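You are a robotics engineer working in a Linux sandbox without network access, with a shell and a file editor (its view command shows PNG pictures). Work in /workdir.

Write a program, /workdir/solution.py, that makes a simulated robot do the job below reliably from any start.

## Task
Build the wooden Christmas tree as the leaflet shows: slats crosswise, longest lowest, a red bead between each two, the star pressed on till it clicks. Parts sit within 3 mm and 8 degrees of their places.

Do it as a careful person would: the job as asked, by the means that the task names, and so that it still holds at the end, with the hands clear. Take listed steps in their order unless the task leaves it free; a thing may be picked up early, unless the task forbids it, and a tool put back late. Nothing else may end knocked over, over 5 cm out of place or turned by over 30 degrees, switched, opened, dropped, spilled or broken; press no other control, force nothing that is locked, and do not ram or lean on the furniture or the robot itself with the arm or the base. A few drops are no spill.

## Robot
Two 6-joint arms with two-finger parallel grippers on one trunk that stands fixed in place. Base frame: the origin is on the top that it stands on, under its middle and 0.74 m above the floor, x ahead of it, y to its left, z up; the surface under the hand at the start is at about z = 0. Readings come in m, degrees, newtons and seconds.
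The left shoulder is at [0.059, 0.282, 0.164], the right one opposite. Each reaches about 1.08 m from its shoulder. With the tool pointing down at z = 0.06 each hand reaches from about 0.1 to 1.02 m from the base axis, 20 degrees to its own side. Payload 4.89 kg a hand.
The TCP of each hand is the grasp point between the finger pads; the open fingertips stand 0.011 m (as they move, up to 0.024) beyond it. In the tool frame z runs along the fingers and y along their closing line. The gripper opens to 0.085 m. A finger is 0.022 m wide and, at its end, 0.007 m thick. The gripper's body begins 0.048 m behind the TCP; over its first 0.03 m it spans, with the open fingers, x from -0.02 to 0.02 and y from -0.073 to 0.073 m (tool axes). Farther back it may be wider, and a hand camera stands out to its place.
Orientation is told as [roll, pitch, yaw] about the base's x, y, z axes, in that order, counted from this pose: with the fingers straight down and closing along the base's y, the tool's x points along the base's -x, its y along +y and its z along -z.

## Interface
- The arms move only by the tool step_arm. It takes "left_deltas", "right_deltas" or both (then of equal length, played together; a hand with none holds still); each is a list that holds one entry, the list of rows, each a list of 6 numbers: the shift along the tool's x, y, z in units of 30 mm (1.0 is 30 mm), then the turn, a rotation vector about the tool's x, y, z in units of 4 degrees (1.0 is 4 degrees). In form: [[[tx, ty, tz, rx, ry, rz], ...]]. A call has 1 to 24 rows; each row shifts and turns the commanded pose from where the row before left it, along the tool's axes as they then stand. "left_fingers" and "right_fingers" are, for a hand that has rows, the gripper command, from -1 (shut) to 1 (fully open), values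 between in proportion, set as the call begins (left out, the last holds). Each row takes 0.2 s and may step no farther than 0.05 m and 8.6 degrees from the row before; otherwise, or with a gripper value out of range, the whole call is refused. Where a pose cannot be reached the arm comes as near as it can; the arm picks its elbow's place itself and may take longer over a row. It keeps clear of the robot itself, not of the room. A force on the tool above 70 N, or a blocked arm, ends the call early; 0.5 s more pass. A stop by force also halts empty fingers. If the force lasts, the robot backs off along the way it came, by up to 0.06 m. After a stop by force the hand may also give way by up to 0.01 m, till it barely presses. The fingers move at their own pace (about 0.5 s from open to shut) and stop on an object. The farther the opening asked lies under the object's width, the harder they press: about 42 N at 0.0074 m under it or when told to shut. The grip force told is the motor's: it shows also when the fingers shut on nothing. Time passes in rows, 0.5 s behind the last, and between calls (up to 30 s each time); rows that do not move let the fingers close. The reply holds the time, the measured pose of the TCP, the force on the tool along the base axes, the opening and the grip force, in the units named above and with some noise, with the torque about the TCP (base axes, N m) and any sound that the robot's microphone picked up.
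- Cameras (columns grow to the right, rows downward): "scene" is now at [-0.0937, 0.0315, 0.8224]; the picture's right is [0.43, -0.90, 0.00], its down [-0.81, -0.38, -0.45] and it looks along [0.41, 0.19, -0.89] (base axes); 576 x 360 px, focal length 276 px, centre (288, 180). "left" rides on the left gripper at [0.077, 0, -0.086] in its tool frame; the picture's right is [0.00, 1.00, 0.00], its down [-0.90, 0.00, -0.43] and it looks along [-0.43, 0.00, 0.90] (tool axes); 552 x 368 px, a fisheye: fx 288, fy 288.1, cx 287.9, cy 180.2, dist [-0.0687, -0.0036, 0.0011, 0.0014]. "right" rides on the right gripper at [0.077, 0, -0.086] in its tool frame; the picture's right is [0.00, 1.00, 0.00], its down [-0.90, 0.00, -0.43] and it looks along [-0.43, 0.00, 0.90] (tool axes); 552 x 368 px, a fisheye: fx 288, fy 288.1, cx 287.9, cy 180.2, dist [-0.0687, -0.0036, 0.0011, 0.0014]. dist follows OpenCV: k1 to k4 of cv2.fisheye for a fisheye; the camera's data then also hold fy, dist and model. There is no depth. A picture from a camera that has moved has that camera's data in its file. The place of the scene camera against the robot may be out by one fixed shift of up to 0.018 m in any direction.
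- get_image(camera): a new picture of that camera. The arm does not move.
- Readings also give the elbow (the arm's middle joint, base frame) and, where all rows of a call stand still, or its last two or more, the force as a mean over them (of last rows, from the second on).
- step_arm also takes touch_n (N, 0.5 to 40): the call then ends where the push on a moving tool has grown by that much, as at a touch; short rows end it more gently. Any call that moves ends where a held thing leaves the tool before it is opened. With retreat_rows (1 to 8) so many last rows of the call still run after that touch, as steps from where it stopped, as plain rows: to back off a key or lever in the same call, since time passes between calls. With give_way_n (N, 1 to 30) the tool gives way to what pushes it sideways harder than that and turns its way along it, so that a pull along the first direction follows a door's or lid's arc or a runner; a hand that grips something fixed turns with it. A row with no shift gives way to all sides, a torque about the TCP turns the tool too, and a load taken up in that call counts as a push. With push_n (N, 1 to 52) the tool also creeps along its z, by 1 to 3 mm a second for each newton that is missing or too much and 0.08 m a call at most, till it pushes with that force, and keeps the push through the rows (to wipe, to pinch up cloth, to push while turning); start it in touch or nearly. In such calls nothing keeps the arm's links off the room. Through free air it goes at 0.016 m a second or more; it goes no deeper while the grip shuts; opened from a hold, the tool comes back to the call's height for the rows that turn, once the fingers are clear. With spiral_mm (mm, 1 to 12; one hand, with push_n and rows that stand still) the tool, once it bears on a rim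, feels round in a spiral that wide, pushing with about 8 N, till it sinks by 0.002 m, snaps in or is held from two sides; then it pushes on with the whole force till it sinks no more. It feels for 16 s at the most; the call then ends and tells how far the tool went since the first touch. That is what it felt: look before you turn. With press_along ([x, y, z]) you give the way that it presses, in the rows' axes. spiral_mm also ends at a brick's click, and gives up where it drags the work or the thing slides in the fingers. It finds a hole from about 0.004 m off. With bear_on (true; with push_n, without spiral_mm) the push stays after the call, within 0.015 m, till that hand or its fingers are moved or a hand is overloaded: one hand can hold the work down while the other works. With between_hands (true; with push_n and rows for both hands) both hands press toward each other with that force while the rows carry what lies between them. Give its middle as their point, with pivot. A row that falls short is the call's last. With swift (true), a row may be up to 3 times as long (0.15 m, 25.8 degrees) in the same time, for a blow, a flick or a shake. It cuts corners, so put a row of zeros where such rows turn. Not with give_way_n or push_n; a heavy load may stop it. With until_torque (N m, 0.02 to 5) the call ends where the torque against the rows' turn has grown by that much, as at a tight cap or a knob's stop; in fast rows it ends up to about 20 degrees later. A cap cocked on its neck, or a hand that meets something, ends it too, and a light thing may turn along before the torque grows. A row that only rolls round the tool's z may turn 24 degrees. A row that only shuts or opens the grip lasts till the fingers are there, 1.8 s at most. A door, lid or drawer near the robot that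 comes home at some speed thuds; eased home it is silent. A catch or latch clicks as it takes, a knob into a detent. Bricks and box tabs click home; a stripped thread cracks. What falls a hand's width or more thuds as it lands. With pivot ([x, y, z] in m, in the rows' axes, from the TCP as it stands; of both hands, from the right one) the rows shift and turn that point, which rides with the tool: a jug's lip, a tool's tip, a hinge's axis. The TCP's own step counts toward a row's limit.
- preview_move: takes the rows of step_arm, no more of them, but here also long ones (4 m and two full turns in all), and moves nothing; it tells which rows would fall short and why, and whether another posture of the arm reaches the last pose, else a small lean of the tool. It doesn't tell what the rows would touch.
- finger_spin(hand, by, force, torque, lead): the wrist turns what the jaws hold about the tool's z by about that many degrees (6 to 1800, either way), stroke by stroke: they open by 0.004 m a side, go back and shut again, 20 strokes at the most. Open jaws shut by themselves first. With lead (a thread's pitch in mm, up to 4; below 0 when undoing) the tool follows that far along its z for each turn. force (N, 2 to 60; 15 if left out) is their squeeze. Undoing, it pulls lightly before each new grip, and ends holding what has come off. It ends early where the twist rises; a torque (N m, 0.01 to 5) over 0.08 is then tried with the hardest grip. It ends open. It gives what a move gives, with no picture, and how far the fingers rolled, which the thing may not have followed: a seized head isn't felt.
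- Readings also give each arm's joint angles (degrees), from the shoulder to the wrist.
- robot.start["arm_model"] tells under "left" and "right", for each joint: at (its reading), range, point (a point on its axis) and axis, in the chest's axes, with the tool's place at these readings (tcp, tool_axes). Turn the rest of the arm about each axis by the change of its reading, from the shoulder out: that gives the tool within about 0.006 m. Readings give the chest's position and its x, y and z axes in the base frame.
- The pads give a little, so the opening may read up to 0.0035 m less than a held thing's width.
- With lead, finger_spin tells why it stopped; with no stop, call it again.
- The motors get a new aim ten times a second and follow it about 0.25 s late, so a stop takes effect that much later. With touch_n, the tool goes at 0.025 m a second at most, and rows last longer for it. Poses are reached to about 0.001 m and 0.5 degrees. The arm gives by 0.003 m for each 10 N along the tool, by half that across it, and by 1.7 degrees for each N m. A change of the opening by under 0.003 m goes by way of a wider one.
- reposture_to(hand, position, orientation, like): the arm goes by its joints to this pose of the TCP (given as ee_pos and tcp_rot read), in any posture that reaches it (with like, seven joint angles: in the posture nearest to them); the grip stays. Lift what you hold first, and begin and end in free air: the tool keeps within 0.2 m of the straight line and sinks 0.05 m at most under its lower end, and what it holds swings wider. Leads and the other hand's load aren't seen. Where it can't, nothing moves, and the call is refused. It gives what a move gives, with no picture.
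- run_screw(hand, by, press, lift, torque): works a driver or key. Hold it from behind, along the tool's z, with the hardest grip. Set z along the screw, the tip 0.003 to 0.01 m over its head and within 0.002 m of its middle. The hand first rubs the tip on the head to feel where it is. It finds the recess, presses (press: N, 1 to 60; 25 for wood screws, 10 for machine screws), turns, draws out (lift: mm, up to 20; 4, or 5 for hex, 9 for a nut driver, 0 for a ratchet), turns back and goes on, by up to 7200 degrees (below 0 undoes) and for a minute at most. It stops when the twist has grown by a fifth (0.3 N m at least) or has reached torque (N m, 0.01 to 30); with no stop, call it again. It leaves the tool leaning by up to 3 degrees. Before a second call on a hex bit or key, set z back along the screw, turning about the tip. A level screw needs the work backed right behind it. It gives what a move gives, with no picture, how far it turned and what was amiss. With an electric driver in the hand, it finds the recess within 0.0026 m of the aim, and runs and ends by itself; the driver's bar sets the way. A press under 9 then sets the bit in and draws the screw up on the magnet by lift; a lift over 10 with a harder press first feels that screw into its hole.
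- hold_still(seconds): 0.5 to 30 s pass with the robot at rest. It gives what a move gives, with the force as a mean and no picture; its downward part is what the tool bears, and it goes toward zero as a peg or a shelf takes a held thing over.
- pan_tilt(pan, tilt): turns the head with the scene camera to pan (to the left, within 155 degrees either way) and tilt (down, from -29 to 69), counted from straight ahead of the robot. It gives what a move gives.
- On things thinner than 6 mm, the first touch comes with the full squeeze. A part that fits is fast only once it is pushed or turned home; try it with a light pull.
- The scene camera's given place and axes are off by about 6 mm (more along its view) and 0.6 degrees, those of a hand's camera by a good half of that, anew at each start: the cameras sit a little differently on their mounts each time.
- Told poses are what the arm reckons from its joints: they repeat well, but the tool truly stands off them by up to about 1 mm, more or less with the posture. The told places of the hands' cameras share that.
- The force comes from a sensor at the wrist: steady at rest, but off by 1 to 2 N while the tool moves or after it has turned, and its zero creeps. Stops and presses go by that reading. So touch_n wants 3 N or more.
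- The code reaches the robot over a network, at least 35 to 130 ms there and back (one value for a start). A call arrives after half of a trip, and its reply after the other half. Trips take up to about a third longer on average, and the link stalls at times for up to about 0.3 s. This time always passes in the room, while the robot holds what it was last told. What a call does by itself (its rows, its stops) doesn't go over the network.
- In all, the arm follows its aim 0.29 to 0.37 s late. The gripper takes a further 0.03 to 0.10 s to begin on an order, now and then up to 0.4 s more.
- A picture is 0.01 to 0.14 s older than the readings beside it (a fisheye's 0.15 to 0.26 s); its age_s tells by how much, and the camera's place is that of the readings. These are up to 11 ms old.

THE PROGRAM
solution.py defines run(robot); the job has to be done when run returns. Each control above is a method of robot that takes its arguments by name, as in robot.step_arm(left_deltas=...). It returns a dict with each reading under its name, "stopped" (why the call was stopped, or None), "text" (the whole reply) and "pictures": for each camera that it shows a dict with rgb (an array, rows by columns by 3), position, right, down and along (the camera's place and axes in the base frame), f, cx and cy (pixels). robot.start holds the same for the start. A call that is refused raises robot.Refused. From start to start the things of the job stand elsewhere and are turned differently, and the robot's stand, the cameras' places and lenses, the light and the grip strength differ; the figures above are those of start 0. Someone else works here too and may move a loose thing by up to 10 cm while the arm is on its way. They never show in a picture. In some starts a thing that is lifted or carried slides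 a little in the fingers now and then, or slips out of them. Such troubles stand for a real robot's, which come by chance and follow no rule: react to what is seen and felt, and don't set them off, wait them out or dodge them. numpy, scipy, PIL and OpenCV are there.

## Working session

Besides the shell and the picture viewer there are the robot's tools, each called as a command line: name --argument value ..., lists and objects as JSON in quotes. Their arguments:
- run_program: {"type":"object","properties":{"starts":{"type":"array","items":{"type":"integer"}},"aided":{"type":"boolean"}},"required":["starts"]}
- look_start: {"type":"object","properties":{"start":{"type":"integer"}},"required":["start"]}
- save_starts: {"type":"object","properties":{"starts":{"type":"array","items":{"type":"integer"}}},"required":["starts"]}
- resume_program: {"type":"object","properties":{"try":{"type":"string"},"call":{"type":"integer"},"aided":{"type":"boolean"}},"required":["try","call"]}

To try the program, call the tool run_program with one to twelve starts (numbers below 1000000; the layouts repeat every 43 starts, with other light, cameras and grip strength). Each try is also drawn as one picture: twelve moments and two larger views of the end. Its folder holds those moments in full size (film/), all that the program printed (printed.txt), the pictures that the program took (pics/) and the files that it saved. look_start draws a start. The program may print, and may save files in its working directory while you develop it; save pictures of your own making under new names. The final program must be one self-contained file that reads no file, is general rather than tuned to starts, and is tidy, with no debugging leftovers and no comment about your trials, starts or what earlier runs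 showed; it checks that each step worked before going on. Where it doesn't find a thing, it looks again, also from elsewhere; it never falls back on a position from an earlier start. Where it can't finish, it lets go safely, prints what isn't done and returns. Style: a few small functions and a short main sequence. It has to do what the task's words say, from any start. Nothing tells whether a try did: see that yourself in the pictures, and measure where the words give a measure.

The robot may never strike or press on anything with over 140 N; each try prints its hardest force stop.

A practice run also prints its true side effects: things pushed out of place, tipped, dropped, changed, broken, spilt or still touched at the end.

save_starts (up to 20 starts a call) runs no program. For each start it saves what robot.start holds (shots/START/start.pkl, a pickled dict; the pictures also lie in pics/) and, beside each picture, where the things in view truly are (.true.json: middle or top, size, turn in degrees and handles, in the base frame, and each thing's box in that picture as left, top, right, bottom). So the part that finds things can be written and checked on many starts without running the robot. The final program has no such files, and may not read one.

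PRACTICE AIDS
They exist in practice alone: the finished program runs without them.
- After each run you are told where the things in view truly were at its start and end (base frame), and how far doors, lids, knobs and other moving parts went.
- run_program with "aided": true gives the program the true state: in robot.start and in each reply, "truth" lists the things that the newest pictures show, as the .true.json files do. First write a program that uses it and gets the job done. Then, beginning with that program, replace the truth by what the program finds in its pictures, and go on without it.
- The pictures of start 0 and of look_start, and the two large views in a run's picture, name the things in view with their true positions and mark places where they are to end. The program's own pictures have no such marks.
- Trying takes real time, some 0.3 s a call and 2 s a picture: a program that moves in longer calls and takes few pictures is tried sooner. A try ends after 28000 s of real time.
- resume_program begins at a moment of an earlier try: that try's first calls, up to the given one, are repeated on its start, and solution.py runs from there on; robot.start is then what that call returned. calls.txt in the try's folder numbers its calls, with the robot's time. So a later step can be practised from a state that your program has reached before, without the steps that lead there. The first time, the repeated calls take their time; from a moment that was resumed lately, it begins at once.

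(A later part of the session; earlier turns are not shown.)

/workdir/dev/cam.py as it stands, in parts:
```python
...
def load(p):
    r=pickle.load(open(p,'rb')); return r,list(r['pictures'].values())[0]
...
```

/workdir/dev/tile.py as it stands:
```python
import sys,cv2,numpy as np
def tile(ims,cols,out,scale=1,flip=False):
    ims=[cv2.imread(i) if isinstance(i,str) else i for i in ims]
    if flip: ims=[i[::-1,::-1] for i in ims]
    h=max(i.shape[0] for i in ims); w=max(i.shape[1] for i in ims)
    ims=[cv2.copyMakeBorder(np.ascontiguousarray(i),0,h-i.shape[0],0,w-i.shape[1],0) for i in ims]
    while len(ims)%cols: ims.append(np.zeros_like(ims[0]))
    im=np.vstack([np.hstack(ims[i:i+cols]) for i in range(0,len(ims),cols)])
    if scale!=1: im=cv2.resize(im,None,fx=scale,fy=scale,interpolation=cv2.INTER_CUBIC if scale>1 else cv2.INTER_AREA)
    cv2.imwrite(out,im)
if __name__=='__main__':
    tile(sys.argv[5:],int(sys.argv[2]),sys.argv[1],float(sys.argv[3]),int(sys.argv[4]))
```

View /workdir/dev/a.png

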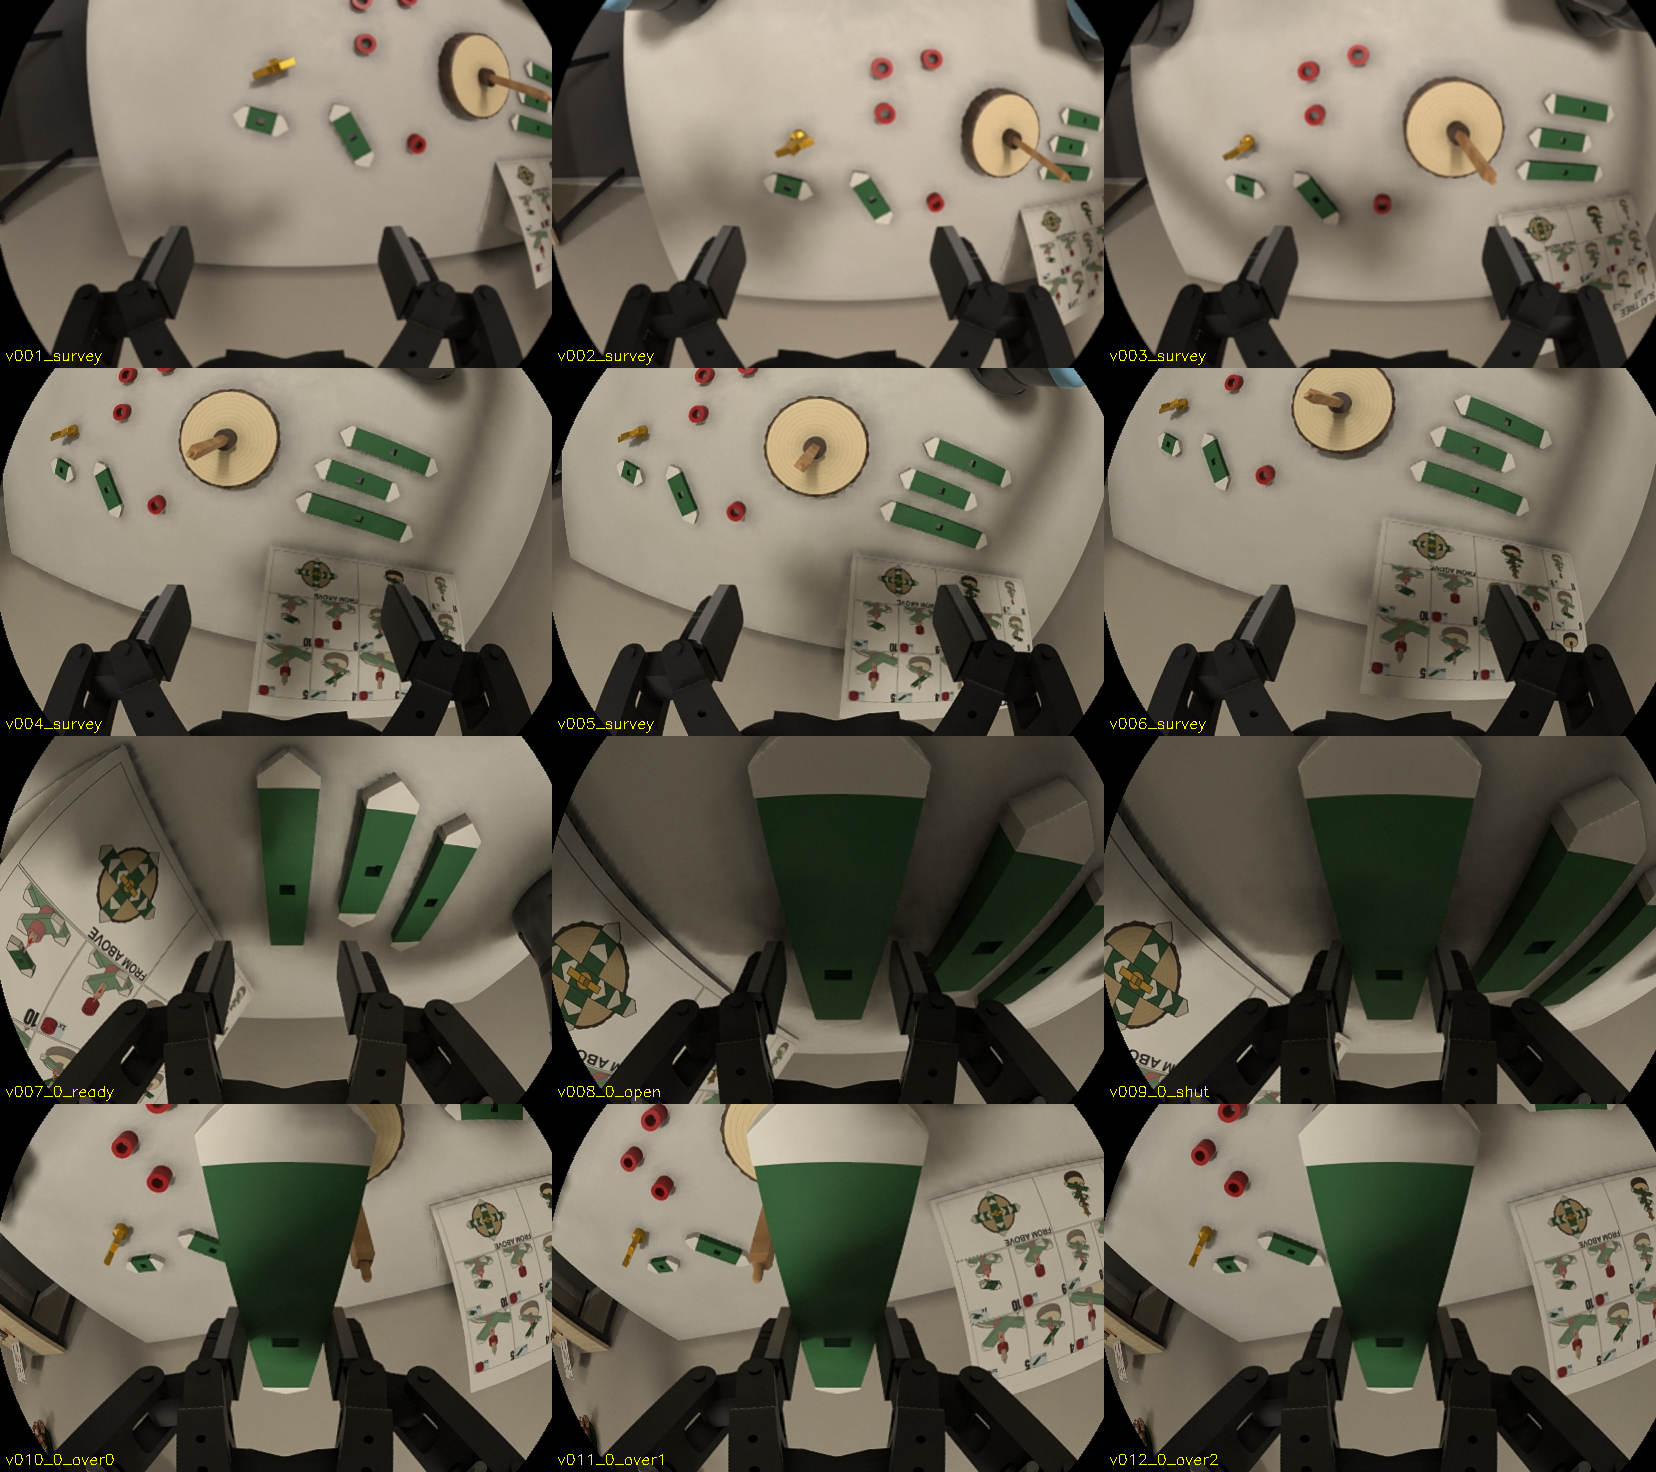

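```bash
cd /workdir && cat src/d_reach.py src/e_plan.py
```

```text
# ---------------------------------------------------------------- the room that an arm takes

UPPER_ARM, FOREARM, WRIST_LINK, SIDESTEP, HAND_LENGTH = 0.425, 0.392, 0.1, 0.134, 0.242
JOINT_RANGES = np.array([(-165, 165), (-90, 108), (12, 158), (-60, 268), (20, 160), (-169, 169)])
ARM_MARGIN, SELF_MARGIN = 0.008, 0.02
CROSSING_HEIGHTS = (0.32, 0.42)

Block = collections.namedtuple("Block", "pose half rounding", defaults=[0.0])
Block.__doc__ = "An obstacle: a box with these half sizes, grown sideways by rounding."


def shoulder_of(side):
    return np.array([0.06, 0.42 * side, 0.164])


def to_polar(side, pose):
    """The arm's bearing, the wrist's reach and height, and the tool's angles against that bearing."""
    x, y, z = pose[:3, 3] - HAND_LENGTH * pose[:3, 2] - shoulder_of(side)
    reach = np.sqrt(max(x * x + y * y - SIDESTEP ** 2, 0))
    bearing = np.degrees(np.arctan2(y, x) + side * np.arctan2(SIDESTEP, reach))
    angles = Rotation.from_matrix((frame(yaw=-bearing) @ pose @ DOWN)[:3, :3]).as_euler("ZYX", degrees=True)
    return np.r_[bearing, reach, z, angles]


def from_polar(side, polar):
    wrist = frame(shoulder_of(side), polar[0]) @ frame((polar[1], -side * SIDESTEP, polar[2]), *polar[3:])
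    return wrist @ DOWN @ frame(HAND_LENGTH * UP)


def swing(side, first, second):
    """Poses on the way round the shoulder from first (left out) to second."""
    start, end = to_polar(side, first), to_polar(side, second)
    change = np.abs(end - start)
    length = np.hypot(change[1], change[2]) + np.radians(change[0] * (max(start[1], end[1]) + 0.1))
    length += np.radians(HAND_LENGTH * (change[4] + change[5] + 0.6 * change[3]))
    count = int(max(length / 0.035, (change[0] + change[3:].sum()) / 8)) + 1
    return [from_polar(side, polar) for polar in np.linspace(start, end, count + 1)[1:]]


def dot(first, second):
    return (first * second).sum(-1, keepdims=True)


def arm_links(side, poses):
    """For each pose the joint angles (NaN out of reach), and the links as (end, end, radius)."""
    base, tool_x, tool_z = shoulder_of(side) + 0 * poses[:, :3, 3], poses[:, :3, 0], poses[:, :3, 2]
    wrist = poses[:, :3, 3] - HAND_LENGTH * tool_z
    x, y = (wrist - base).T[:2, :, None]
    with np.errstate(invalid="ignore"):
        bearing = np.arctan2(y, x) + side * np.arcsin(SIDESTEP / np.hypot(x, y))
        ahead = np.hstack([np.cos(bearing), np.sin(bearing), 0 * bearing])
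        across = side * np.cross(ahead, UP)
        link = side * unit(np.cross(across, tool_z))
        knee = wrist - WRIST_LINK * link
        out, up = dot(knee - base, ahead), dot(knee - base, UP)
        bend = np.arccos((out ** 2 + up ** 2 - UPPER_ARM ** 2 - FOREARM ** 2) / (2 * UPPER_ARM * FOREARM))
    lean = np.arctan2(out, up) - np.arctan2(FOREARM * np.sin(bend), UPPER_ARM + FOREARM * np.cos(bend))
    nod = (lean + bend - np.arctan2(dot(link, ahead), dot(link, UP)) + 0.92 * np.pi) % (2 * np.pi) - 0.42 * np.pi
    roll = np.arctan2(side * dot(np.cross(link, tool_x), tool_z), -dot(link, tool_x))
    joints = np.degrees(np.hstack([-side * bearing, lean, bend, nod, np.arccos(dot(across, tool_z)), roll]))
    elbow = base + UPPER_ARM * (np.sin(lean) * ahead + np.cos(lean) * UP)
    return joints, [(base - 0.1 * UP, base + 0.02 * UP, 0.06),
                    (base + 0.038 * across, base + 0.158 * across, 0.06),
                    (base + 0.138 * across, elbow + 0.138 * across, 0.05),
                    (elbow + 0.027 * across, elbow + 0.147 * across, 0.055),
                    (elbow + 0.007 * across, knee - 0.127 * across, 0.04),
                    (knee - 0.147 * across, knee - 0.007 * across, 0.04),
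                    (knee - 0.01 * link, wrist + 0.01 * link, 0.04),
                    (wrist - 0.02 * tool_z, wrist + 0.127 * tool_z, 0.04)]


def balls_along(first, second, radius, count):
    """Balls (x, y, z, radius) in a row."""
    centres = np.linspace(first, second, count, axis=-2)
    return np.concatenate([centres, np.full((*centres.shape[:-1], 1), radius)], -1)


@functools.lru_cache(None)
def hand_balls(gap):
    """Balls that fill the gripper with its plug and camera, in the tool frame."""
    tip, half = finger_reach(gap), gap / 2
    rows = [((0, -0.05, -0.075), (0, 0.05, -0.075), 0.024, 5),
            ((0.083, 0, -0.095), (0.04, 0, -0.12), 0.021, 4)]
    rows += [((-0.045, y, -0.087), (-0.045, y, -0.11), 0.014, 3) for y in (-0.007, 0.007)]
    rows += [((x, -0.036, -0.055), (x, 0.036, -0.055), 0.012, 7) for x in (-0.011, 0.011)]
    for side in (-1, 1):
        rows.append(((0, side * (half + 0.013), -0.022), (0, side * 0.05, -0.075), 0.019, 4))
        rows += [((x, side * (half + 0.006), tip - 0.006), (x, side * (half + 0.008), -0.012), 0.007, 4)
                 for x in (-0.005, 0.005)]
    return np.vstack([balls_along(*row) for row in rows])


def placed(balls, poses):
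    centres = balls[:, :3] @ np.swapaxes(poses[..., :3, :3], -1, -2) + poses[..., None, :3, 3]
    return np.concatenate([centres, balls[:, 3:] + 0 * centres[..., :1]], -1)


def link_balls(links):
    counts = (4, 4, 12, 4, 14, 5, 4, 6)
    return [balls_along(first, second, radius + ARM_MARGIN, count) for (first, second, radius), count in zip(links, counts)]


def gap_to_blocks(balls, blocks):
    """For each row of balls, the least gap to the blocks."""
    nearest = np.full(len(balls), np.inf)
    for block in blocks:
        x, y, z = np.moveaxis(np.maximum(np.abs((balls[..., :3] - block.pose[:3, 3]) @ block.pose[:3, :3])
                                         - block.half, 0), -1, 0)
        distance = np.sqrt(np.maximum(np.sqrt(x * x + y * y) - block.rounding, 0) ** 2 + z * z)
        nearest = np.minimum(nearest, (distance - balls[..., 3]).min(1))
    return nearest


def gap_between(first, second):
    """For each row, the least gap between the first balls and the second."""
    centres, others = first[..., :3], np.swapaxes(second[..., :3], 1, 2)
    squares = dot(centres, centres) + (others ** 2).sum(1, keepdims=True) - 2 * centres @ others
    return (np.sqrt(np.abs(squares)) - first[..., 3:] - second[:, None, :, 3]).min((1, 2), initial=np.inf)


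class Space:
    """Tells where one arm can go, with a finger gap and a load (balls in the tool frame)."""

    def __init__(self, side, blocks, other_arm, gap, load=np.zeros((0, 4))):
        self.side, self.blocks, self.load = side, blocks, load
        self.hand = hand_balls(round(gap, 3))
        other_arm = other_arm[None]
        self.other = np.hstack(link_balls(arm_links(-side, other_arm)[1]) + [placed(hand_balls(0.085), other_arm)])

    def room_at(self, poses):
        """The room left at each pose; below zero where the arm cannot be."""
        poses, room = np.array(poses), np.full(len(poses), -1.0)
        joints, links = arm_links(self.side, poses)
        able = np.all((joints > JOINT_RANGES[:, 0]) & (joints < JOINT_RANGES[:, 1]), axis=1)
        if able.any():
            links = [balls[able] for balls in link_balls(links)]
            hand, load = placed(self.hand, poses[able]), placed(self.load, poses[able])
            inner, moving = np.hstack(links[:3]), np.hstack(links[1:] + [hand, load])
            over_table = moving[..., 2] - moving[..., 3] + np.where(moving[..., 3] < 0.01, 0.015, 0)
            room[able] = np.min([gap_to_blocks(moving, self.blocks), over_table.min(1),
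                                 gap_between(moving, self.other) - SELF_MARGIN, gap_between(load, inner),
                                 gap_between(np.hstack([links[-1], hand]), inner) - SELF_MARGIN], axis=0)
        return room

    def clearance(self, poses):
        return self.room_at(poses).min()

    def route(self, start, goal):
        """Poses from start to goal that keep clear of everything, or None."""
        if self.clearance([goal]) < 0:
            return None
        needed = min(0.006, self.clearance([start, goal]) - 0.001)
        direct = swing(self.side, start, goal)
        if self.clearance(direct) > (needed if apart(start, goal) < 0.06 else 0.025):
            return direct
        for height in CROSSING_HEIGHTS:
            for rise, fall in itertools.product(self.climbs(start, height, needed), self.climbs(goal, height, needed)):
                across = swing(self.side, rise[-1], fall[-1])
                if self.clearance(across) > needed:
                    return rise[1:] + rise[-1:] + across + fall[::-1]
        return None

    def climbs(self, pose, height, needed):
        """The clear ways from a pose up to a height: straight up, or going outward too."""
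        polar = to_polar(self.side, raised(pose, max(height - pose[2, 3], 0)))
        tops = [from_polar(self.side, np.r_[polar[0], reach, polar[2:]])
                for reach in sorted({max(polar[1], least) for least in (0, 0.28, 0.38, 0.5)})]
        ways = [[pose] + swing(self.side, pose, top) for top in tops]
        return [way for way in ways if self.clearance(way) > needed]


# ---------------------------------------------------------------- the parts, the room and the choice of grips

Kind = collections.namedtuple("Kind", "name shape colour half")
SLATS = [Kind(name + " slat", slat_shape(length), "green", (length / 2, SLAT_WIDTH / 2, SLAT_HEIGHT / 2))
         for name, length in zip(("longest", "long", "middle", "short", "shortest"), SLAT_LENGTHS)]
BEAD = Kind("bead", bead_shape(), "red", (BEAD_WIDTH / 2, BEAD_WIDTH / 2, BEAD_HEIGHT / 2))
STAR = Kind("star", star_shape(), "gold", (0.033, 0.014, STAR_HEIGHT / 2))
STEPS = [kind for slat in SLATS for kind in (slat, BEAD)][:-1] + [STAR]
STAND = stand_shape()

WALL = Block(frame((1.235, 0, 0)), (0.5, 2, 2))
HEAD_POLE = Block(frame(), (0, 0, 1), 0.055)
FINGER_PLAY = 0.011
APPROACH, HOVER, SIDE_LOOK = 0.11, 0.022, 0.045

Plan = collections.namedtuple("Plan", "side part grip ready target")


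class Part:
    def __init__(self, kind, pose):
        self.kind, self.pose = kind, pose

    def block(self):
        if self.kind is BEAD:
            return Block(self.pose, (0, 0, BEAD_HEIGHT / 2), BEAD_WIDTH / 2)
        return Block(self.pose, self.kind.half)

    def balls(self):
        """Balls that fill the part, in its own frame."""
        x, y, z = np.array(self.kind.half) - 0.007
        rows = [balls_along((-x, at, up), (x, at, up), 0.007, int(x / 0.008) + 2)
                for at in (-y, y) for up in np.linspace(-z, z, int(z / 0.008) + 2) if z > 0 or up > 0]
        return np.vstack(rows)

    def width(self):
        """How wide it is between the fingers."""
        return STAR_THICKNESS if self.kind is STAR else 2 * self.kind.half[1]

    def opening(self):
        return self.width() + FINGER_PLAY * (2 if self.kind is STAR else 1)


def seat_height(step):
    if STEPS[step] is STAR:
        return POST_TOP + STAR_HEIGHT / 2
    return COLLAR_TOP + sum(2 * kind.half[2] for kind in STEPS[:step]) + STEPS[step].half[2]


class Room:
    """What is known of the table. The stand's x axis lies along the longest slat once that is on."""

    def __init__(self):
        self.stand = self.leaflet = None
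        self.loose, self.done = [], 0

    def seat(self, step, turn=0):
        return self.stand @ frame(seat_height(step) * UP, turn + (90 if step % 4 == 2 else 0))

    def seats(self, step):
        """All poses in which the part of this step sits right."""
        return [self.seat(step, turn) for turn in range(0, 360, 15 if STEPS[step] is BEAD else 180 if step else 90)]

    def tree(self):
        return [Part(STEPS[step], self.seat(step)) for step in range(self.done)]

    def stand_blocks(self):
        if self.stand is None:
            return []
        return [Block(self.stand, (0, 0, LOG_TOP), LOG_RADIUS + 0.005), Block(self.stand, (0, 0, COLLAR_TOP), 0.014),
                Block(self.stand, (POST_HALF, POST_HALF, POST_TOP)), Block(self.stand, (0, 0, PEG_TOP), 0.003)]

    def blocks(self, without=None):
        blocks = [WALL, HEAD_POLE] + self.stand_blocks()
        if self.leaflet is not None:
            blocks.append(Block(self.leaflet @ frame((0, 0.15, -0.082)), (LEAFLET_WIDTH / 2 + 0.01, 0.165, 0.087)))
        return blocks + [part.block() for part in self.tree() + self.loose if part is not without]


def low_grip(part, heading, tilt, back, floor=0.0):
    """The tool pose behind a part's middle at which the pads end just over what the part lies on."""
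    lean = np.radians(tilt)
    height = floor + 0.002 + finger_reach(part.width()) * np.cos(lean) + 0.011 * abs(np.sin(lean))
    return frame((*part.pose[:2, 3], height), heading) @ tool_pose((-back, 0, 0), 0, tilt)


def grips(part):
    """Tool poses that hold a part where it lies, each with a cost. Leaning back lets the post pass."""
    ends = (yaw_of(part.pose), yaw_of(part.pose) + 180)
    if part.kind is STAR:
        return [(tool_pose(apply(part.pose, 0.006 * UP), heading, tilt), abs(tilt) * 3)
                for heading in ends for tilt in (0, 15, -15, 30)]
    if part.kind is BEAD:
        return [(low_grip(part, heading, tilt, 0.011), tilt) for heading in range(0, 360, 15) for tilt in (20, 30, 40)]
    backs = np.r_[np.arange(0.01, part.kind.half[0] - 0.03, 0.012), part.kind.half[0] - 0.022]
    return [(low_grip(part, heading, tilt, np.sign(tilt + 1) * back), abs(tilt - 20) * 1.5 + 1000 * back)
            for heading in ends for back in backs for tilt in (0, 10, 20, 30, 40, 46, -15, -30, -45, -55)]


def awkwardness(side, pose):
    """A cost for a wrist turned far round, or an arm folded or stretched."""
    bearing, reach, height, heading = to_polar(side, pose)[:4]
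    return 0.3 * abs(heading) + 400 * max(0.25 - reach, reach - 0.75, 0)


def hovering(tool, step):
    """From the tool's pose at a seat, the one that holds the part just over the peg."""
    return raised(tool, PEG_TOP + HOVER - seat_height(step) + STEPS[step].half[2])


def aside(pose, by):
    return pose @ frame((0, by, 0))


def parking(room, side):
    """A pose high out of the way, with the shoulder turned clear of the tree."""
    tree = [Block(room.stand, (0, 0, 0.3), 0.11)] if room.stand is not None else []
    for bearing in range(0, 70, 10):
        pose = from_polar(side, (-side * bearing, 0.2, 0.73, 0, -60, 0))
        if gap_to_blocks(np.hstack(link_balls(arm_links(side, pose[None])[1])), tree)[0] > 0.005:
            break
    return pose


class Handling:
    """Works out how one arm can handle one part while the other arm is parked."""

    def __init__(self, room, side, part):
        self.room, self.side, self.part = room, side, part
        self.bare = Space(side, room.blocks(part), parking(room, -side), part.opening())

    def laden(self, hold):
        space = copy.copy(self.bare)
        space.load = placed(self.part.balls(), hold)
        return space

    def approach(self, grip, hold, margin):
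        """The pose from which the hand goes straight to this grip and draws the part back, or None."""
        for ready in (grip @ frame(-APPROACH * UP), raised(grip, APPROACH), raised(grip, 0.6 * APPROACH),
                      raised(grip @ frame(-0.08 * UP), -0.02)):
            way = [grip] + line(grip, ready)
            if self.bare.clearance(way) > margin and self.laden(hold).clearance(way) > 0:
                return ready
        return None

    def seat_from(self, start, hold, step, margin):
        """The seat that the hand can bring the part down to, or None."""
        seats, laden = self.room.seats(step), self.laden(hold)
        downs = [seat @ inverse(hold) for seat in seats]
        for k in sorted(np.flatnonzero(self.bare.room_at(downs) > margin), key=lambda k: awkwardness(self.side, downs[k])):
            over = hovering(downs[k], step)
            if (self.bare.clearance(line(downs[k], over, 0.03)) > margin
                    and laden.clearance([aside(over, by) for by in (-SIDE_LOOK, SIDE_LOOK)]) > 0
                    and laden.route(start, over)):
                return seats[k]
        return None


def picks(room, parts, starts, margins=(0.005, 0.0)):
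    """Ways to take one of the parts, the roomy and easy ones first; starts has each side's tool pose."""
    options = []
    for side, part in itertools.product(starts, parts):
        handling = Handling(room, side, part)
        poses, costs = zip(*grips(part))
        options += [(cost + awkwardness(side, grip), handling, grip)
                    for grip, cost, free in zip(poses, costs, handling.bare.room_at(poses)) if free > 0]
    for margin in margins:
        for _, handling, grip in sorted(options, key=lambda option: option[0]):
            yield handling, grip, inverse(grip) @ handling.part.pose, margin


def plan_seating(room, parts, step, starts, margins=(0.005, 0.0)):
    """How to bring one of the parts to the seat of this step in one go, or None."""
    for handling, grip, hold, margin in picks(room, parts, starts, margins):
        if handling.bare.room_at([seat @ inverse(hold) for seat in room.seats(step)]).max() > margin:
            ready = handling.approach(grip, hold, margin)
            if ready is not None and handling.bare.route(starts[handling.side], ready):
                seat = handling.seat_from(ready, hold, step, margin)
                if seat is not None:
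                    return Plan(handling.side, handling.part, grip, ready, seat)
    return None


def free_spots(room, part):
    """Poses for a part on bare table, the nearest first."""
    spots = np.array([frame((x, y, part.kind.half[2]), yaw) for x in np.arange(0.28, 0.58, 0.07)
                      for y in np.arange(-0.28, 0.5, 0.07) for yaw in range(0, 360, 30)])
    spots = spots[gap_to_blocks(placed(part.balls(), spots), room.blocks(part)) > 0.025]
    return np.array(sorted(spots, key=lambda spot: apart(spot, part.pose)))


def plan_relay(room, parts, step, starts):
    """How to put one of the parts down at a place from which it can be seated, or None."""
    spots, hopeless, tries = {part: free_spots(room, part) for part in parts}, set(), 0
    for handling, grip, hold, margin in picks(room, parts, starts):
        part, ready = handling.part, handling.approach(grip, hold, margin)
        if ready is None or not handling.bare.route(starts[handling.side], ready):
            continue
        for k in np.flatnonzero(handling.bare.room_at(spots[part] @ inverse(hold)) > 0.008)[::3]:
            spot, tries = spots[part][k], tries + 1
            if tries > 200:
                return None
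            over = None if (part, k) in hopeless else handling.approach(spot @ inverse(hold), hold, 0.005)
            if over is not None and handling.laden(hold).route(ready, over):
                later, moved = copy.copy(room), Part(part.kind, spot)
                later.loose = [moved if other is part else other for other in room.loose]
                if plan_seating(later, [moved], step, {side: parking(room, side) for side in starts}, (0.005,)):
                    return Plan(handling.side, part, grip, ready, spot)
                hopeless.add((part, k))
    return None
```

```bash
cd /workdir && cat dev/aided1.py dev/world.py dev/t2.py dev/dbg.py dev/show.py dev/short.sh dev/t4.py; ls runs/006_start1 | tr '\n' ' '; ls shots/0 shots/0/pics
```

```text
import pickle, json
np.set_printoptions(suppress=True, precision=2, linewidth=200)
class Spy:
    def __init__(s, r): s.r=r; s.start=r.start; s.last=r.start; s.n=0; s.tag=''; s.truth=r.start.get('truth'); s.read=r.start
    def step_arm(s, **k):
        r=s.r.step_arm(**k); s.read=r; h='left' if 'left_deltas' in k else 'right'
        extra={a:b for a,b in r.items() if not a.startswith(('left_','right_','chest','head','text','truth','time','stopped','pictures'))}
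        print('   %6.1f %s n=%d %s pos %s rot %s F %s M %s gap %s gf %s %s %s'%(r['time'],h[0],len(k[h+'_deltas'][0]),{a:(round(b,2) if isinstance(b,float) else b) for a,b in k.items() if 'deltas' not in a},r[h+'_ee_pos'],r[h+'_tcp_rot'],r[h+'_ft_force'],r[h+'_moment'],r[h+'_finger_gap'],r[h+'_finger_force'],r['stopped'] or '',extra or ''))
        return r
    def get_image(s, camera):
        r=s.r.get_image(camera=camera); s.n+=1; s.truth=r.get('truth')
        pickle.dump(dict(picture=r['pictures'][camera],truth=s.truth,hand=camera,pos=s.read[camera+'_ee_pos'],rot=s.read[camera+'_tcp_rot'],gap=s.read[camera+'_finger_gap'],tag=s.tag),open('v%03d_%s.pkl'%(s.n,s.tag),'wb'))
        return r
def truth_of(spy,part):
    c=[t for t in spy.truth if NAMES.get(t['name']) is part.kind]
    return min(c,key=lambda t:np.linalg.norm(np.array(t['centre'])-part.pose[:3,3])) if c else None
def run(robot):
    spy=Spy(robot); arms={s:Arm(spy,s) for s in(1,-1)}
    room=room_from(list({(t['name'],tuple(t['centre'])):t for t in robot.start['truth']}.values()))
    print(len(room.loose),'parts')
    def travel(arm,goal,space=None,opening=None):
        if apart(arm.aim,goal)<1e-3 and np.allclose(arm.aim,goal,atol=0.01): return
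        space=space or Space(arm.side,room.blocks(),arms[-arm.side].aim,0.085)
        way=space.route(arm.aim,goal)
        if not way: raise Trouble('no route')
        if not arm.move(way,opening): raise Trouble('stopped '+arm.told)
    for a in arms.values(): a.slide(raised(a.aim,0.42-a.aim[2,3]),0.03)
    travel(arms[1],parking(room,1))
    spy.tag='survey'
    for at,hd in(((0.42,-0.2,0.38),0),((0.3,-0.15,0.38),0),((0.3,0.05,0.38),0)):
        travel(arms[-1],tool_pose(at,hd)); arms[-1].look()
    travel(arms[-1],parking(room,-1))
    for at,hd in(((0.36,0.25,0.40),15),((0.36,0.19,0.40),15),((0.42,0.25,0.40),15)):
        travel(arms[1],tool_pose(at,hd)); arms[1].look()
    while room.done<10:
        step=room.done; ps=[p for p in room.loose if p.kind is STEPS[step]]; starts={s:a.aim for s,a in arms.items()}
        plan=plan_seating(room,ps,step,starts); relay=plan is None
        if relay: plan=plan_relay(room,ps,step,starts)
        arm,part=arms[plan.side],plan.part; H=Handling(room,plan.side,part); hold=inverse(plan.grip)@part.pose
        print('STEP',step,part.kind.name,arm.name,'relay' if relay else '',to_polar(plan.side,plan.grip),(inverse(part.pose)@plan.grip)[:3,3]*1000)
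        travel(arms[-plan.side],parking(room,-plan.side))
        travel(arm,plan.ready,opening=part.opening())
        spy.tag='%d_ready'%step; arm.look(); t=truth_of(spy,part); print(t)
        if t and np.linalg.norm(np.array(t['centre'][:2])-part.pose[:2,3])>0.002:
            print('MOVED'); part.pose=frame((*t['centre'][:2],part.kind.half[2]),t['yaw']); continue
        arm.slide(plan.grip@frame(-0.015*UP) if False else line(plan.grip,plan.ready,0.02)[0]); arm.slide(plan.grip,0.004,touch_n=6)
        spy.tag='%d_open'%step; arm.look(); print(truth_of(spy,part))
        arm.set_fingers(0); spy.tag='%d_shut'%step; arm.look(); print(truth_of(spy,part))
        arm.slide(plan.ready)
        down=plan.target@inverse(hold)
        if relay:
            over=H.approach(down,hold,0.005); travel(arm,over,H.laden(hold)); arm.slide(raised(down,0.006)); arm.slide(raised(down,-0.004),0.001,touch_n=4)
            arm.set_fingers(part.opening()); arm.slide(over); part.pose=plan.target; continue
        if step==0: room.stand=frame(room.stand[:3,3],yaw_of(plan.target))
        over=hovering(down,step); travel(arm,over,H.laden(hold))
        for k,by in enumerate((-SIDE_LOOK,SIDE_LOOK,0)):
            arm.slide(aside(over,by)); spy.tag='%d_over%d'%(step,k); arm.look()
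        print([(t['name'],t['centre'],t['yaw'],t['tilt']) for t in spy.truth if 'stand' in t['name'] or NAMES.get(t['name']) is part.kind],'expected',(arm.pose@hold)[:3,3]*1000)
        bottom=seat_height(step)-part.kind.half[2]
        at=lambda z: raised(down,z-bottom)
        arm.slide(at(PEG_TOP+0.003)); arm.settle(at(PEG_TOP+0.003))
        if part.kind is STAR:
            arm.slide(at(POST_TOP-0.004),0.001,touch_n=4)
            arm.move([arm.aim]*10,push_n=15); print(arm.told)
            arm.move([arm.aim]*10,push_n=30); print(arm.told)
        else:
            ok=arm.slide(at(POST_TOP-0.008),0.0012,touch_n=4)
            if not ok and bottom<0.2:
                print('ENTRY FAILED'); spy.tag='%d_stuck'%step; arm.look()
                arm.move([arm.aim]*2,push_n=10,spiral_mm=4,press_along=(-arm.aim[2,:3]).tolist()); print(arm.told)
            if bottom<0.2: arm.slide(raised(arm.aim,bottom+0.005-(arm.aim@hold)[2,3]+part.kind.half[2]),0.005,touch_n=10)
            arm.slide(raised(arm.aim,-0.012),0.001,touch_n=4)
        print('seat error',((arm.pose@hold)[:3,3]-plan.target[:3,3])*1000)
        arm.set_fingers(part.opening()); spy.tag='%d_seated'%step; arm.look()
        print([(t['name'],t['centre'],t['yaw'],t['tilt']) for t in spy.truth if 'stand' in t['name'] or NAMES.get(t['name']) is part.kind])
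        arm.slide(raised(arm.aim,over[2,3]-arm.aim[2,3]+(0.04 if part.kind is STAR else 0)))
        spy.tag='%d_after'%step; arm.look()
        room.loose.remove(part); room.done+=1
    for a in arms.values(): travel(a,parking(room,a.side))
import json
NAMES={'longest green slat':SLATS[0],'long green slat':SLATS[1],'middle green slat':SLATS[2],'short green slat':SLATS[3],'shortest green slat':SLATS[4],'red spacer bead':BEAD,'gold star':STAR}
def leaflet_from_truth(t):
    return frame((*t['centre'][:2],0),t['yaw'])@frame((0,-0.0965,0),roll=60)
def room_from(things):
    room=Room()
    for t in things:
        if t['name'] in NAMES:
            k=NAMES[t['name']]; room.loose.append(Part(k,frame((*t['centre'][:2],k.half[2]),t['yaw'])))
        elif 'stand' in t['name']: room.stand=frame((*t['centre'][:2],0),t['yaw'])
        elif 'leaflet' in t['name']: room.leaflet=leaflet_from_truth(t)
    return room
def things_of(s):
    T={}
    for c in ['scene','left','right']:
        for t in json.load(open(f'/workdir/shots/{s}/pics/000_{c}.true.json'))['things']: T[(t['name'],tuple(t['centre']))]=t
    return list(T.values())
import sys,pickle,time; sys.path.insert(0,'dev')
for f in ['src/a_geometry.py','src/b_shapes.py','src/c_vision.py','dev/dbg.py']: exec(open(f).read())
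from tile import tile
np.set_printoptions(suppress=True,precision=2,linewidth=200)
V=[]
for s in range(20):
    d=pickle.load(open(f'shots/{s}/start.pkl','rb'))
    for h in('left','right'):
        p=d['pictures'][h]; w=np.median(p['rgb'][200:320,220:360].reshape(-1,3),0)
        V.append((View(p,MOUNT0,([],np.eye(4)),w),d[h+'_finger_gap']))
print([g for v,g in V])
def shape(gap,rad,dt,dy,wx):
    hs=[k for k in hand_shape(gap) if k.colour!='pad']; tip=finger_reach(gap)+dt; half=gap/2+dy
    prof=[(sx*(wx-rad+rad*np.cos(a)),tip-rad+rad*np.sin(a)) for sx in(-1,1) for a in np.radians([0,22.5,45,67.5,90])]+[(-wx,tip-0.0375),(wx,tip-0.0375)]
    for side in(-1,1): hs.append(Solid('pad',[(x,side*y,z) for x,z in prof for y in(half,half+0.0068)]))
    return [Solid(k.colour,apply(inverse(MOUNT0),k.corners)) for k in hs]
def ev(par,show=False):
    X=[];ims=[];E=[]
    for v,g in V[:40 if show else 16]:
        cs=shape(g,*par); T,q=fit(cs,['pad'],MOUNT0,[v],[.002]*3+[.3]*3,reaches=(20,10,5,3,2)); x=between(T,MOUNT0); x[:3]*=1000; X.append(np.r_[x,q])
        P,N=v.outline(cs,T,'pad',()); o=v.border(v.project(apply(T,P)),N,'pad',3); E.append(np.minimum(np.abs(o[np.isfinite(o)]),1.5).mean())
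        if show and len(ims)<8: ims.append(draw(v,cs,['pad'],T,scale=3,crop=(900,330)))
    X=np.array(X); print(np.array(par)*1000,'err %.3f'%np.median(E),np.median(X,0),X.std(0))
    if show: tile(ims,2,'dev/a.png')
for rad in [0.002,0.003,0.004,0.005,0.006]:
  for wx in [0.011,0.0105]:
    ev((rad,0,0,wx))
ev((0.004,0,0,0.011),True)
def draw(view,shape,colours,pose,around=(),scale=2,crop=None,reach=2):
    im=np.uint8(np.clip(view.rgb[:,:,::-1]*190,0,255)); im=cv2.resize(im,None,fx=scale,fy=scale,interpolation=cv2.INTER_CUBIC); allp=[]
    for c in colours:
        P,N=view.outline(shape,pose,c,around); px=view.project(apply(pose,P)); o=view.border(px,N,c,reach); allp.append(px)
        for p,k in zip(px,o):
            cv2.circle(im,tuple(np.int32(((p+0.5)*scale-0.5)*16)),12,(255,255,0) if abs(k)<1.2 else (255,0,255),-1,cv2.LINE_AA,4)
    if crop:
        allp=np.vstack(allp)
        c=np.int32((allp.min(0)+allp.max(0))/2*scale) if len(allp) else np.array(im.shape[1::-1])//2
        im=cv2.getRectSubPix(im,crop,(float(c[0]),float(c[1])))
    return im
MOUNT0=np.eye(4); MOUNT0[:3,:3]=Rotation.from_matrix(np.array([[0,1,0],[-0.9037,0,-0.4282],[-0.4282,0,0.9037]]).T).as_matrix(); MOUNT0[:3,3]=[0.0766,0,-0.0866]
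def told(p):
    T=np.eye(4); T[:3,:3]=Rotation.from_matrix(np.array([p['right'],p['down'],p['along']]).T).as_matrix(); T[:3,3]=p['position']; return T
import sys,glob,pickle; sys.path.insert(0,'/workdir/dev')
from tile import tile
import cv2,numpy as np
run,cols,scale=sys.argv[1],int(sys.argv[2]),float(sys.argv[3]); ims=[]
for n in sys.argv[4:]:
    f=glob.glob(f'/workdir/runs/{int(run):03d}_*/v{int(n):03d}*.pkl')[0]; im=np.ascontiguousarray(pickle.load(open(f,'rb'))['picture']['rgb'][:,:,::-1])
    cv2.putText(im,f.split('/')[-1][:-4],(5,360),0,0.5,(0,255,255),1); ims.append(im)
tile(ims,cols,'/workdir/dev/a.png',scale)
#!/bin/bash
sed -e 's/ {"[a-z]* joints allow[^]]*\]}//; s/"[a-z]* joints allow[^]]*\],//; s/the force on the tool changed by as much as was asked; the commanded pose/TOUCH/; s/stopped in row//; s/([a-z]* hand)://; s/red spacer //g; s/ green slat//g; s/log tree //; s/, [0-9.]* *'"'"'size.*\(.yaw.: [-0-9.]*, .tilt.: [0-9]*\).*/ \1/' "$@" | grep -v '^\(left\|right\|chest\|head\|time\)'
import sys,pickle,time; sys.path.insert(0,'dev')
for f in ['src/a_geometry.py','src/b_shapes.py','src/c_vision.py','src/d_reach.py','src/e_plan.py','dev/world.py']: exec(open(f).read())
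np.set_printoptions(suppress=True,precision=3,linewidth=200)
def synth(s):
    room=room_from(things_of(s%20))
    if s<20: return room
    rng=np.random.default_rng(s); base=np.array([0.06,0.42])
    def jit(p,a,b): return frame(p[:3,3]+np.r_[rng.normal(0,a,2),0],yaw_of(p)+rng.normal(0,b))
    for k in range(100):
        st=jit(room.stand,0.025,45)
        if np.linalg.norm(st[:2,3]-base)>0.21 and min(gap_to_blocks(placed(p.balls(),p.pose[None]),[Block(st,(0,0,0.04),0.085)])[0] for p in room.loose)>0.02: room.stand=st; break
    for p in room.loose*2:
        for k in range(30):
            q=jit(p.pose,0.018,12); b=placed(p.balls(),q[None])
            if gap_to_blocks(b,room.blocks(p))[0]>0.02 and np.linalg.norm(q[:2,3]-base)>0.135 and gap_to_blocks(b,[Block(frame((*base,0)),(0,0,1),0.1)])[0]>0: p.pose=q; break
    return room
if __name__=='__main__':
  for s in map(int,sys.argv[1:]):
    room=synth(s); t=time.time(); txt=[]
    for step in range(10):
        ps=[p for p in room.loose if p.kind is STEPS[step]]
        starts={k:parking(room,k) for k in(1,-1)}; pre=''
        plan=plan_seating(room,ps,step,starts) if ps else None
        if ps and not plan:
            r=plan_relay(room,ps,step,starts)
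            if r: r.part.pose=r.target; pre='LR'[r.side<0].lower()+'>'; plan=plan_seating(room,ps,step,starts)
        if plan:
            h=inverse(plan.part.pose)@plan.grip
            txt.append(pre+'%s%d/%d'%('LR'[plan.side<0],round(-to_polar(1,plan.grip)[4]),round(1000*np.hypot(*h[:2,3])))); room.loose.remove(plan.part)
            if step==0: room.stand=frame(room.stand[:3,3],yaw_of(plan.target))
        elif ps: txt.append('***%s%d st%s'%(ps[0].pose[:2,3],yaw_of(ps[0].pose),room.stand[:2,3])); room.loose.remove(ps[0])
        else: txt.append('?')
        room.done+=1
    print(s,' '.join('%-8s'%x for x in txt),'%.1fs'%(time.time()-t),flush=True)
calls.txt film film.png pics printed.txt solution.py v001_survey.pkl v002_survey.pkl v003_survey.pkl v004_survey.pkl v005_survey.pkl v006_survey.pkl v007_0_ready.pkl v008_0_open.pkl v009_0_shut.pkl v010_0_over0.pkl v011_0_over1.pkl v012_0_over2.pkl v013_0_stuck.pkl v014_0_seated.pkl v015_0_after.pkl v016_1_ready.pkl v017_1_open.pkl v018_1_shut.pkl v019_1_over0.pkl v020_1_over1.pkl v021_1_over2.pkl v022_1_stuck.pkl v023_1_seated.pkl v024_1_after.pkl v025_2_ready.pkl v026_2_open.pkl v027_2_shut.pkl v028_2_over0.pkl v029_2_over1.pkl v030_2_over2.pkl v031_2_stuck.pkl v032_2_seated.pkl v033_2_after.pkl v034_3_ready.pkl v035_3_open.pkl v036_3_shut.pkl v037_3_over0.pkl v038_3_over1.pkl v039_3_over2.pkl v040_3_stuck.pkl v041_3_seated.pkl v042_3_after.pkl v043_4_ready.pkl v044_4_open.pkl v045_4_shut.pkl v046_4_over0.pkl v047_4_over1.pkl v048_4_over2.pkl v049_4_stuck.pkl v050_4_seated.pkl v051_4_after.pkl v052_5_ready.pkl v053_5_open.pkl v054_5_shut.pkl v055_5_over0.pkl v056_5_over1.pkl v057_5_over2.pkl v058_5_seated.pkl v059_5_after.pkl v060_6_ready.pkl v061_6_open.pkl v062_6_shut.pkl v063_6_over0.pkl v064_6_over1.pkl v065_6_over2.pkl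 v066_6_stuck.pkl v067_6_seated.pkl v068_6_after.pkl v069_7_ready.pkl v070_7_open.pkl v071_7_shut.pkl v072_7_over0.pkl v073_7_over1.pkl v074_7_over2.pkl v075_7_seated.pkl v076_7_after.pkl v077_8_ready.pkl v078_8_open.pkl v079_8_shut.pkl shots/0:
pics
start.pkl

shots/0/pics:
000_left.json
000_left.png
000_left.true.json
000_right.json
000_right.png
000_right.true.json
000_scene.json
000_scene.png
000_scene.true.json
```

```bash
cd /workdir && python dev/show.py 6 3 1 14 15 16 17 18 19 20 21 23 24 61 63 && python - <<'E'
import pickle
d=pickle.load(open('/workdir/runs/006_start1/v004_survey.pkl','rb'))
print({k:(v if k!='rgb' else v.shape) for k,v in d['picture'].items()})
for t in d['truth']: print(t)
E
```

```text
{'position': array([0.2852, 0.23  , 0.4867]), 'right': array([-0.2611,  0.9653, -0.0018]), 'down': array([0.8705, 0.2363, 0.4318]), 'along': array([ 0.4172,  0.1113, -0.9019]), 'f': 288.0, 'cx': 287.9, 'cy': 180.2, 'fy': 288.1, 'dist': array([-0.0687, -0.0036,  0.0011,  0.0014]), 'model': 'fisheye', 'age_s': 0.214, 'rgb': (368, 552, 3)}
{'name': 'log tree stand', 'centre': [0.342, 0.15, 0.114], 'size': [0.164, 0.164, 0.228], 'yaw': 67.0, 'tilt': 0, 'foot_top_z': [0.0, 0.228]}
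{'name': 'longest green slat', 'centre': [0.424, 0.402, 0.007], 'size': [0.24, 0.036, 0.013], 'yaw': -91.0, 'tilt': 0, 'foot_top_z': [0.0, 0.013]}
{'name': 'red spacer bead', 'centre': [0.225, -0.002, 0.011], 'size': [0.033, 0.033, 0.021], 'yaw': -154.0, 'tilt': 0, 'foot_top_z': [0.0, 0.021]}
{'name': 'long green slat', 'centre': [0.288, 0.421, 0.007], 'size': [0.2, 0.036, 0.013], 'yaw': -90.0, 'tilt': 0, 'foot_top_z': [0.0, 0.013]}
{'name': 'red spacer bead', 'centre': [0.247, -0.084, 0.011], 'size': [0.033, 0.033, 0.021], 'yaw': 177.0, 'tilt': 0, 'foot_top_z': [0.0, 0.021]}
{'name': 'middle green slat', 'centre': [0.357, 0.379, 0.007], 'size': [0.165, 0.036, 0.013], 'yaw': -92.0, 'tilt': 0, 'foot_top_z': [0.0, 0.013]}
{'name': 'red spacer bead', 'centre': [0.49, 0.033, 0.011], 'size': [0.033, 0.033, 0.021], 'yaw': -102.0, 'tilt': 0, 'foot_top_z': [0.0, 0.021]}
{'name': 'short green slat', 'centre': [0.482, -0.091, 0.007], 'size': [0.13, 0.036, 0.013], 'yaw': 33.0, 'tilt': 0, 'foot_top_z': [0.0, 0.013]}
{'name': 'red spacer bead', 'centre': [0.322, -0.077, 0.011], 'size': [0.033, 0.033, 0.021], 'yaw': -62.0, 'tilt': 0, 'foot_top_z': [0.0, 0.021]}
{'name': 'shortest green slat', 'centre': [0.457, -0.243, 0.007], 'size': [0.095, 0.036, 0.013], 'yaw': -106.0, 'tilt': 0, 'foot_top_z': [0.0, 0.013]}
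{'name': 'gold star', 'centre': [0.367, -0.219, 0.04], 'size': [0.065, 0.028, 0.08], 'yaw': -70.0, 'tilt': 0, 'foot_top_z': [0.0, 0.08]}
```

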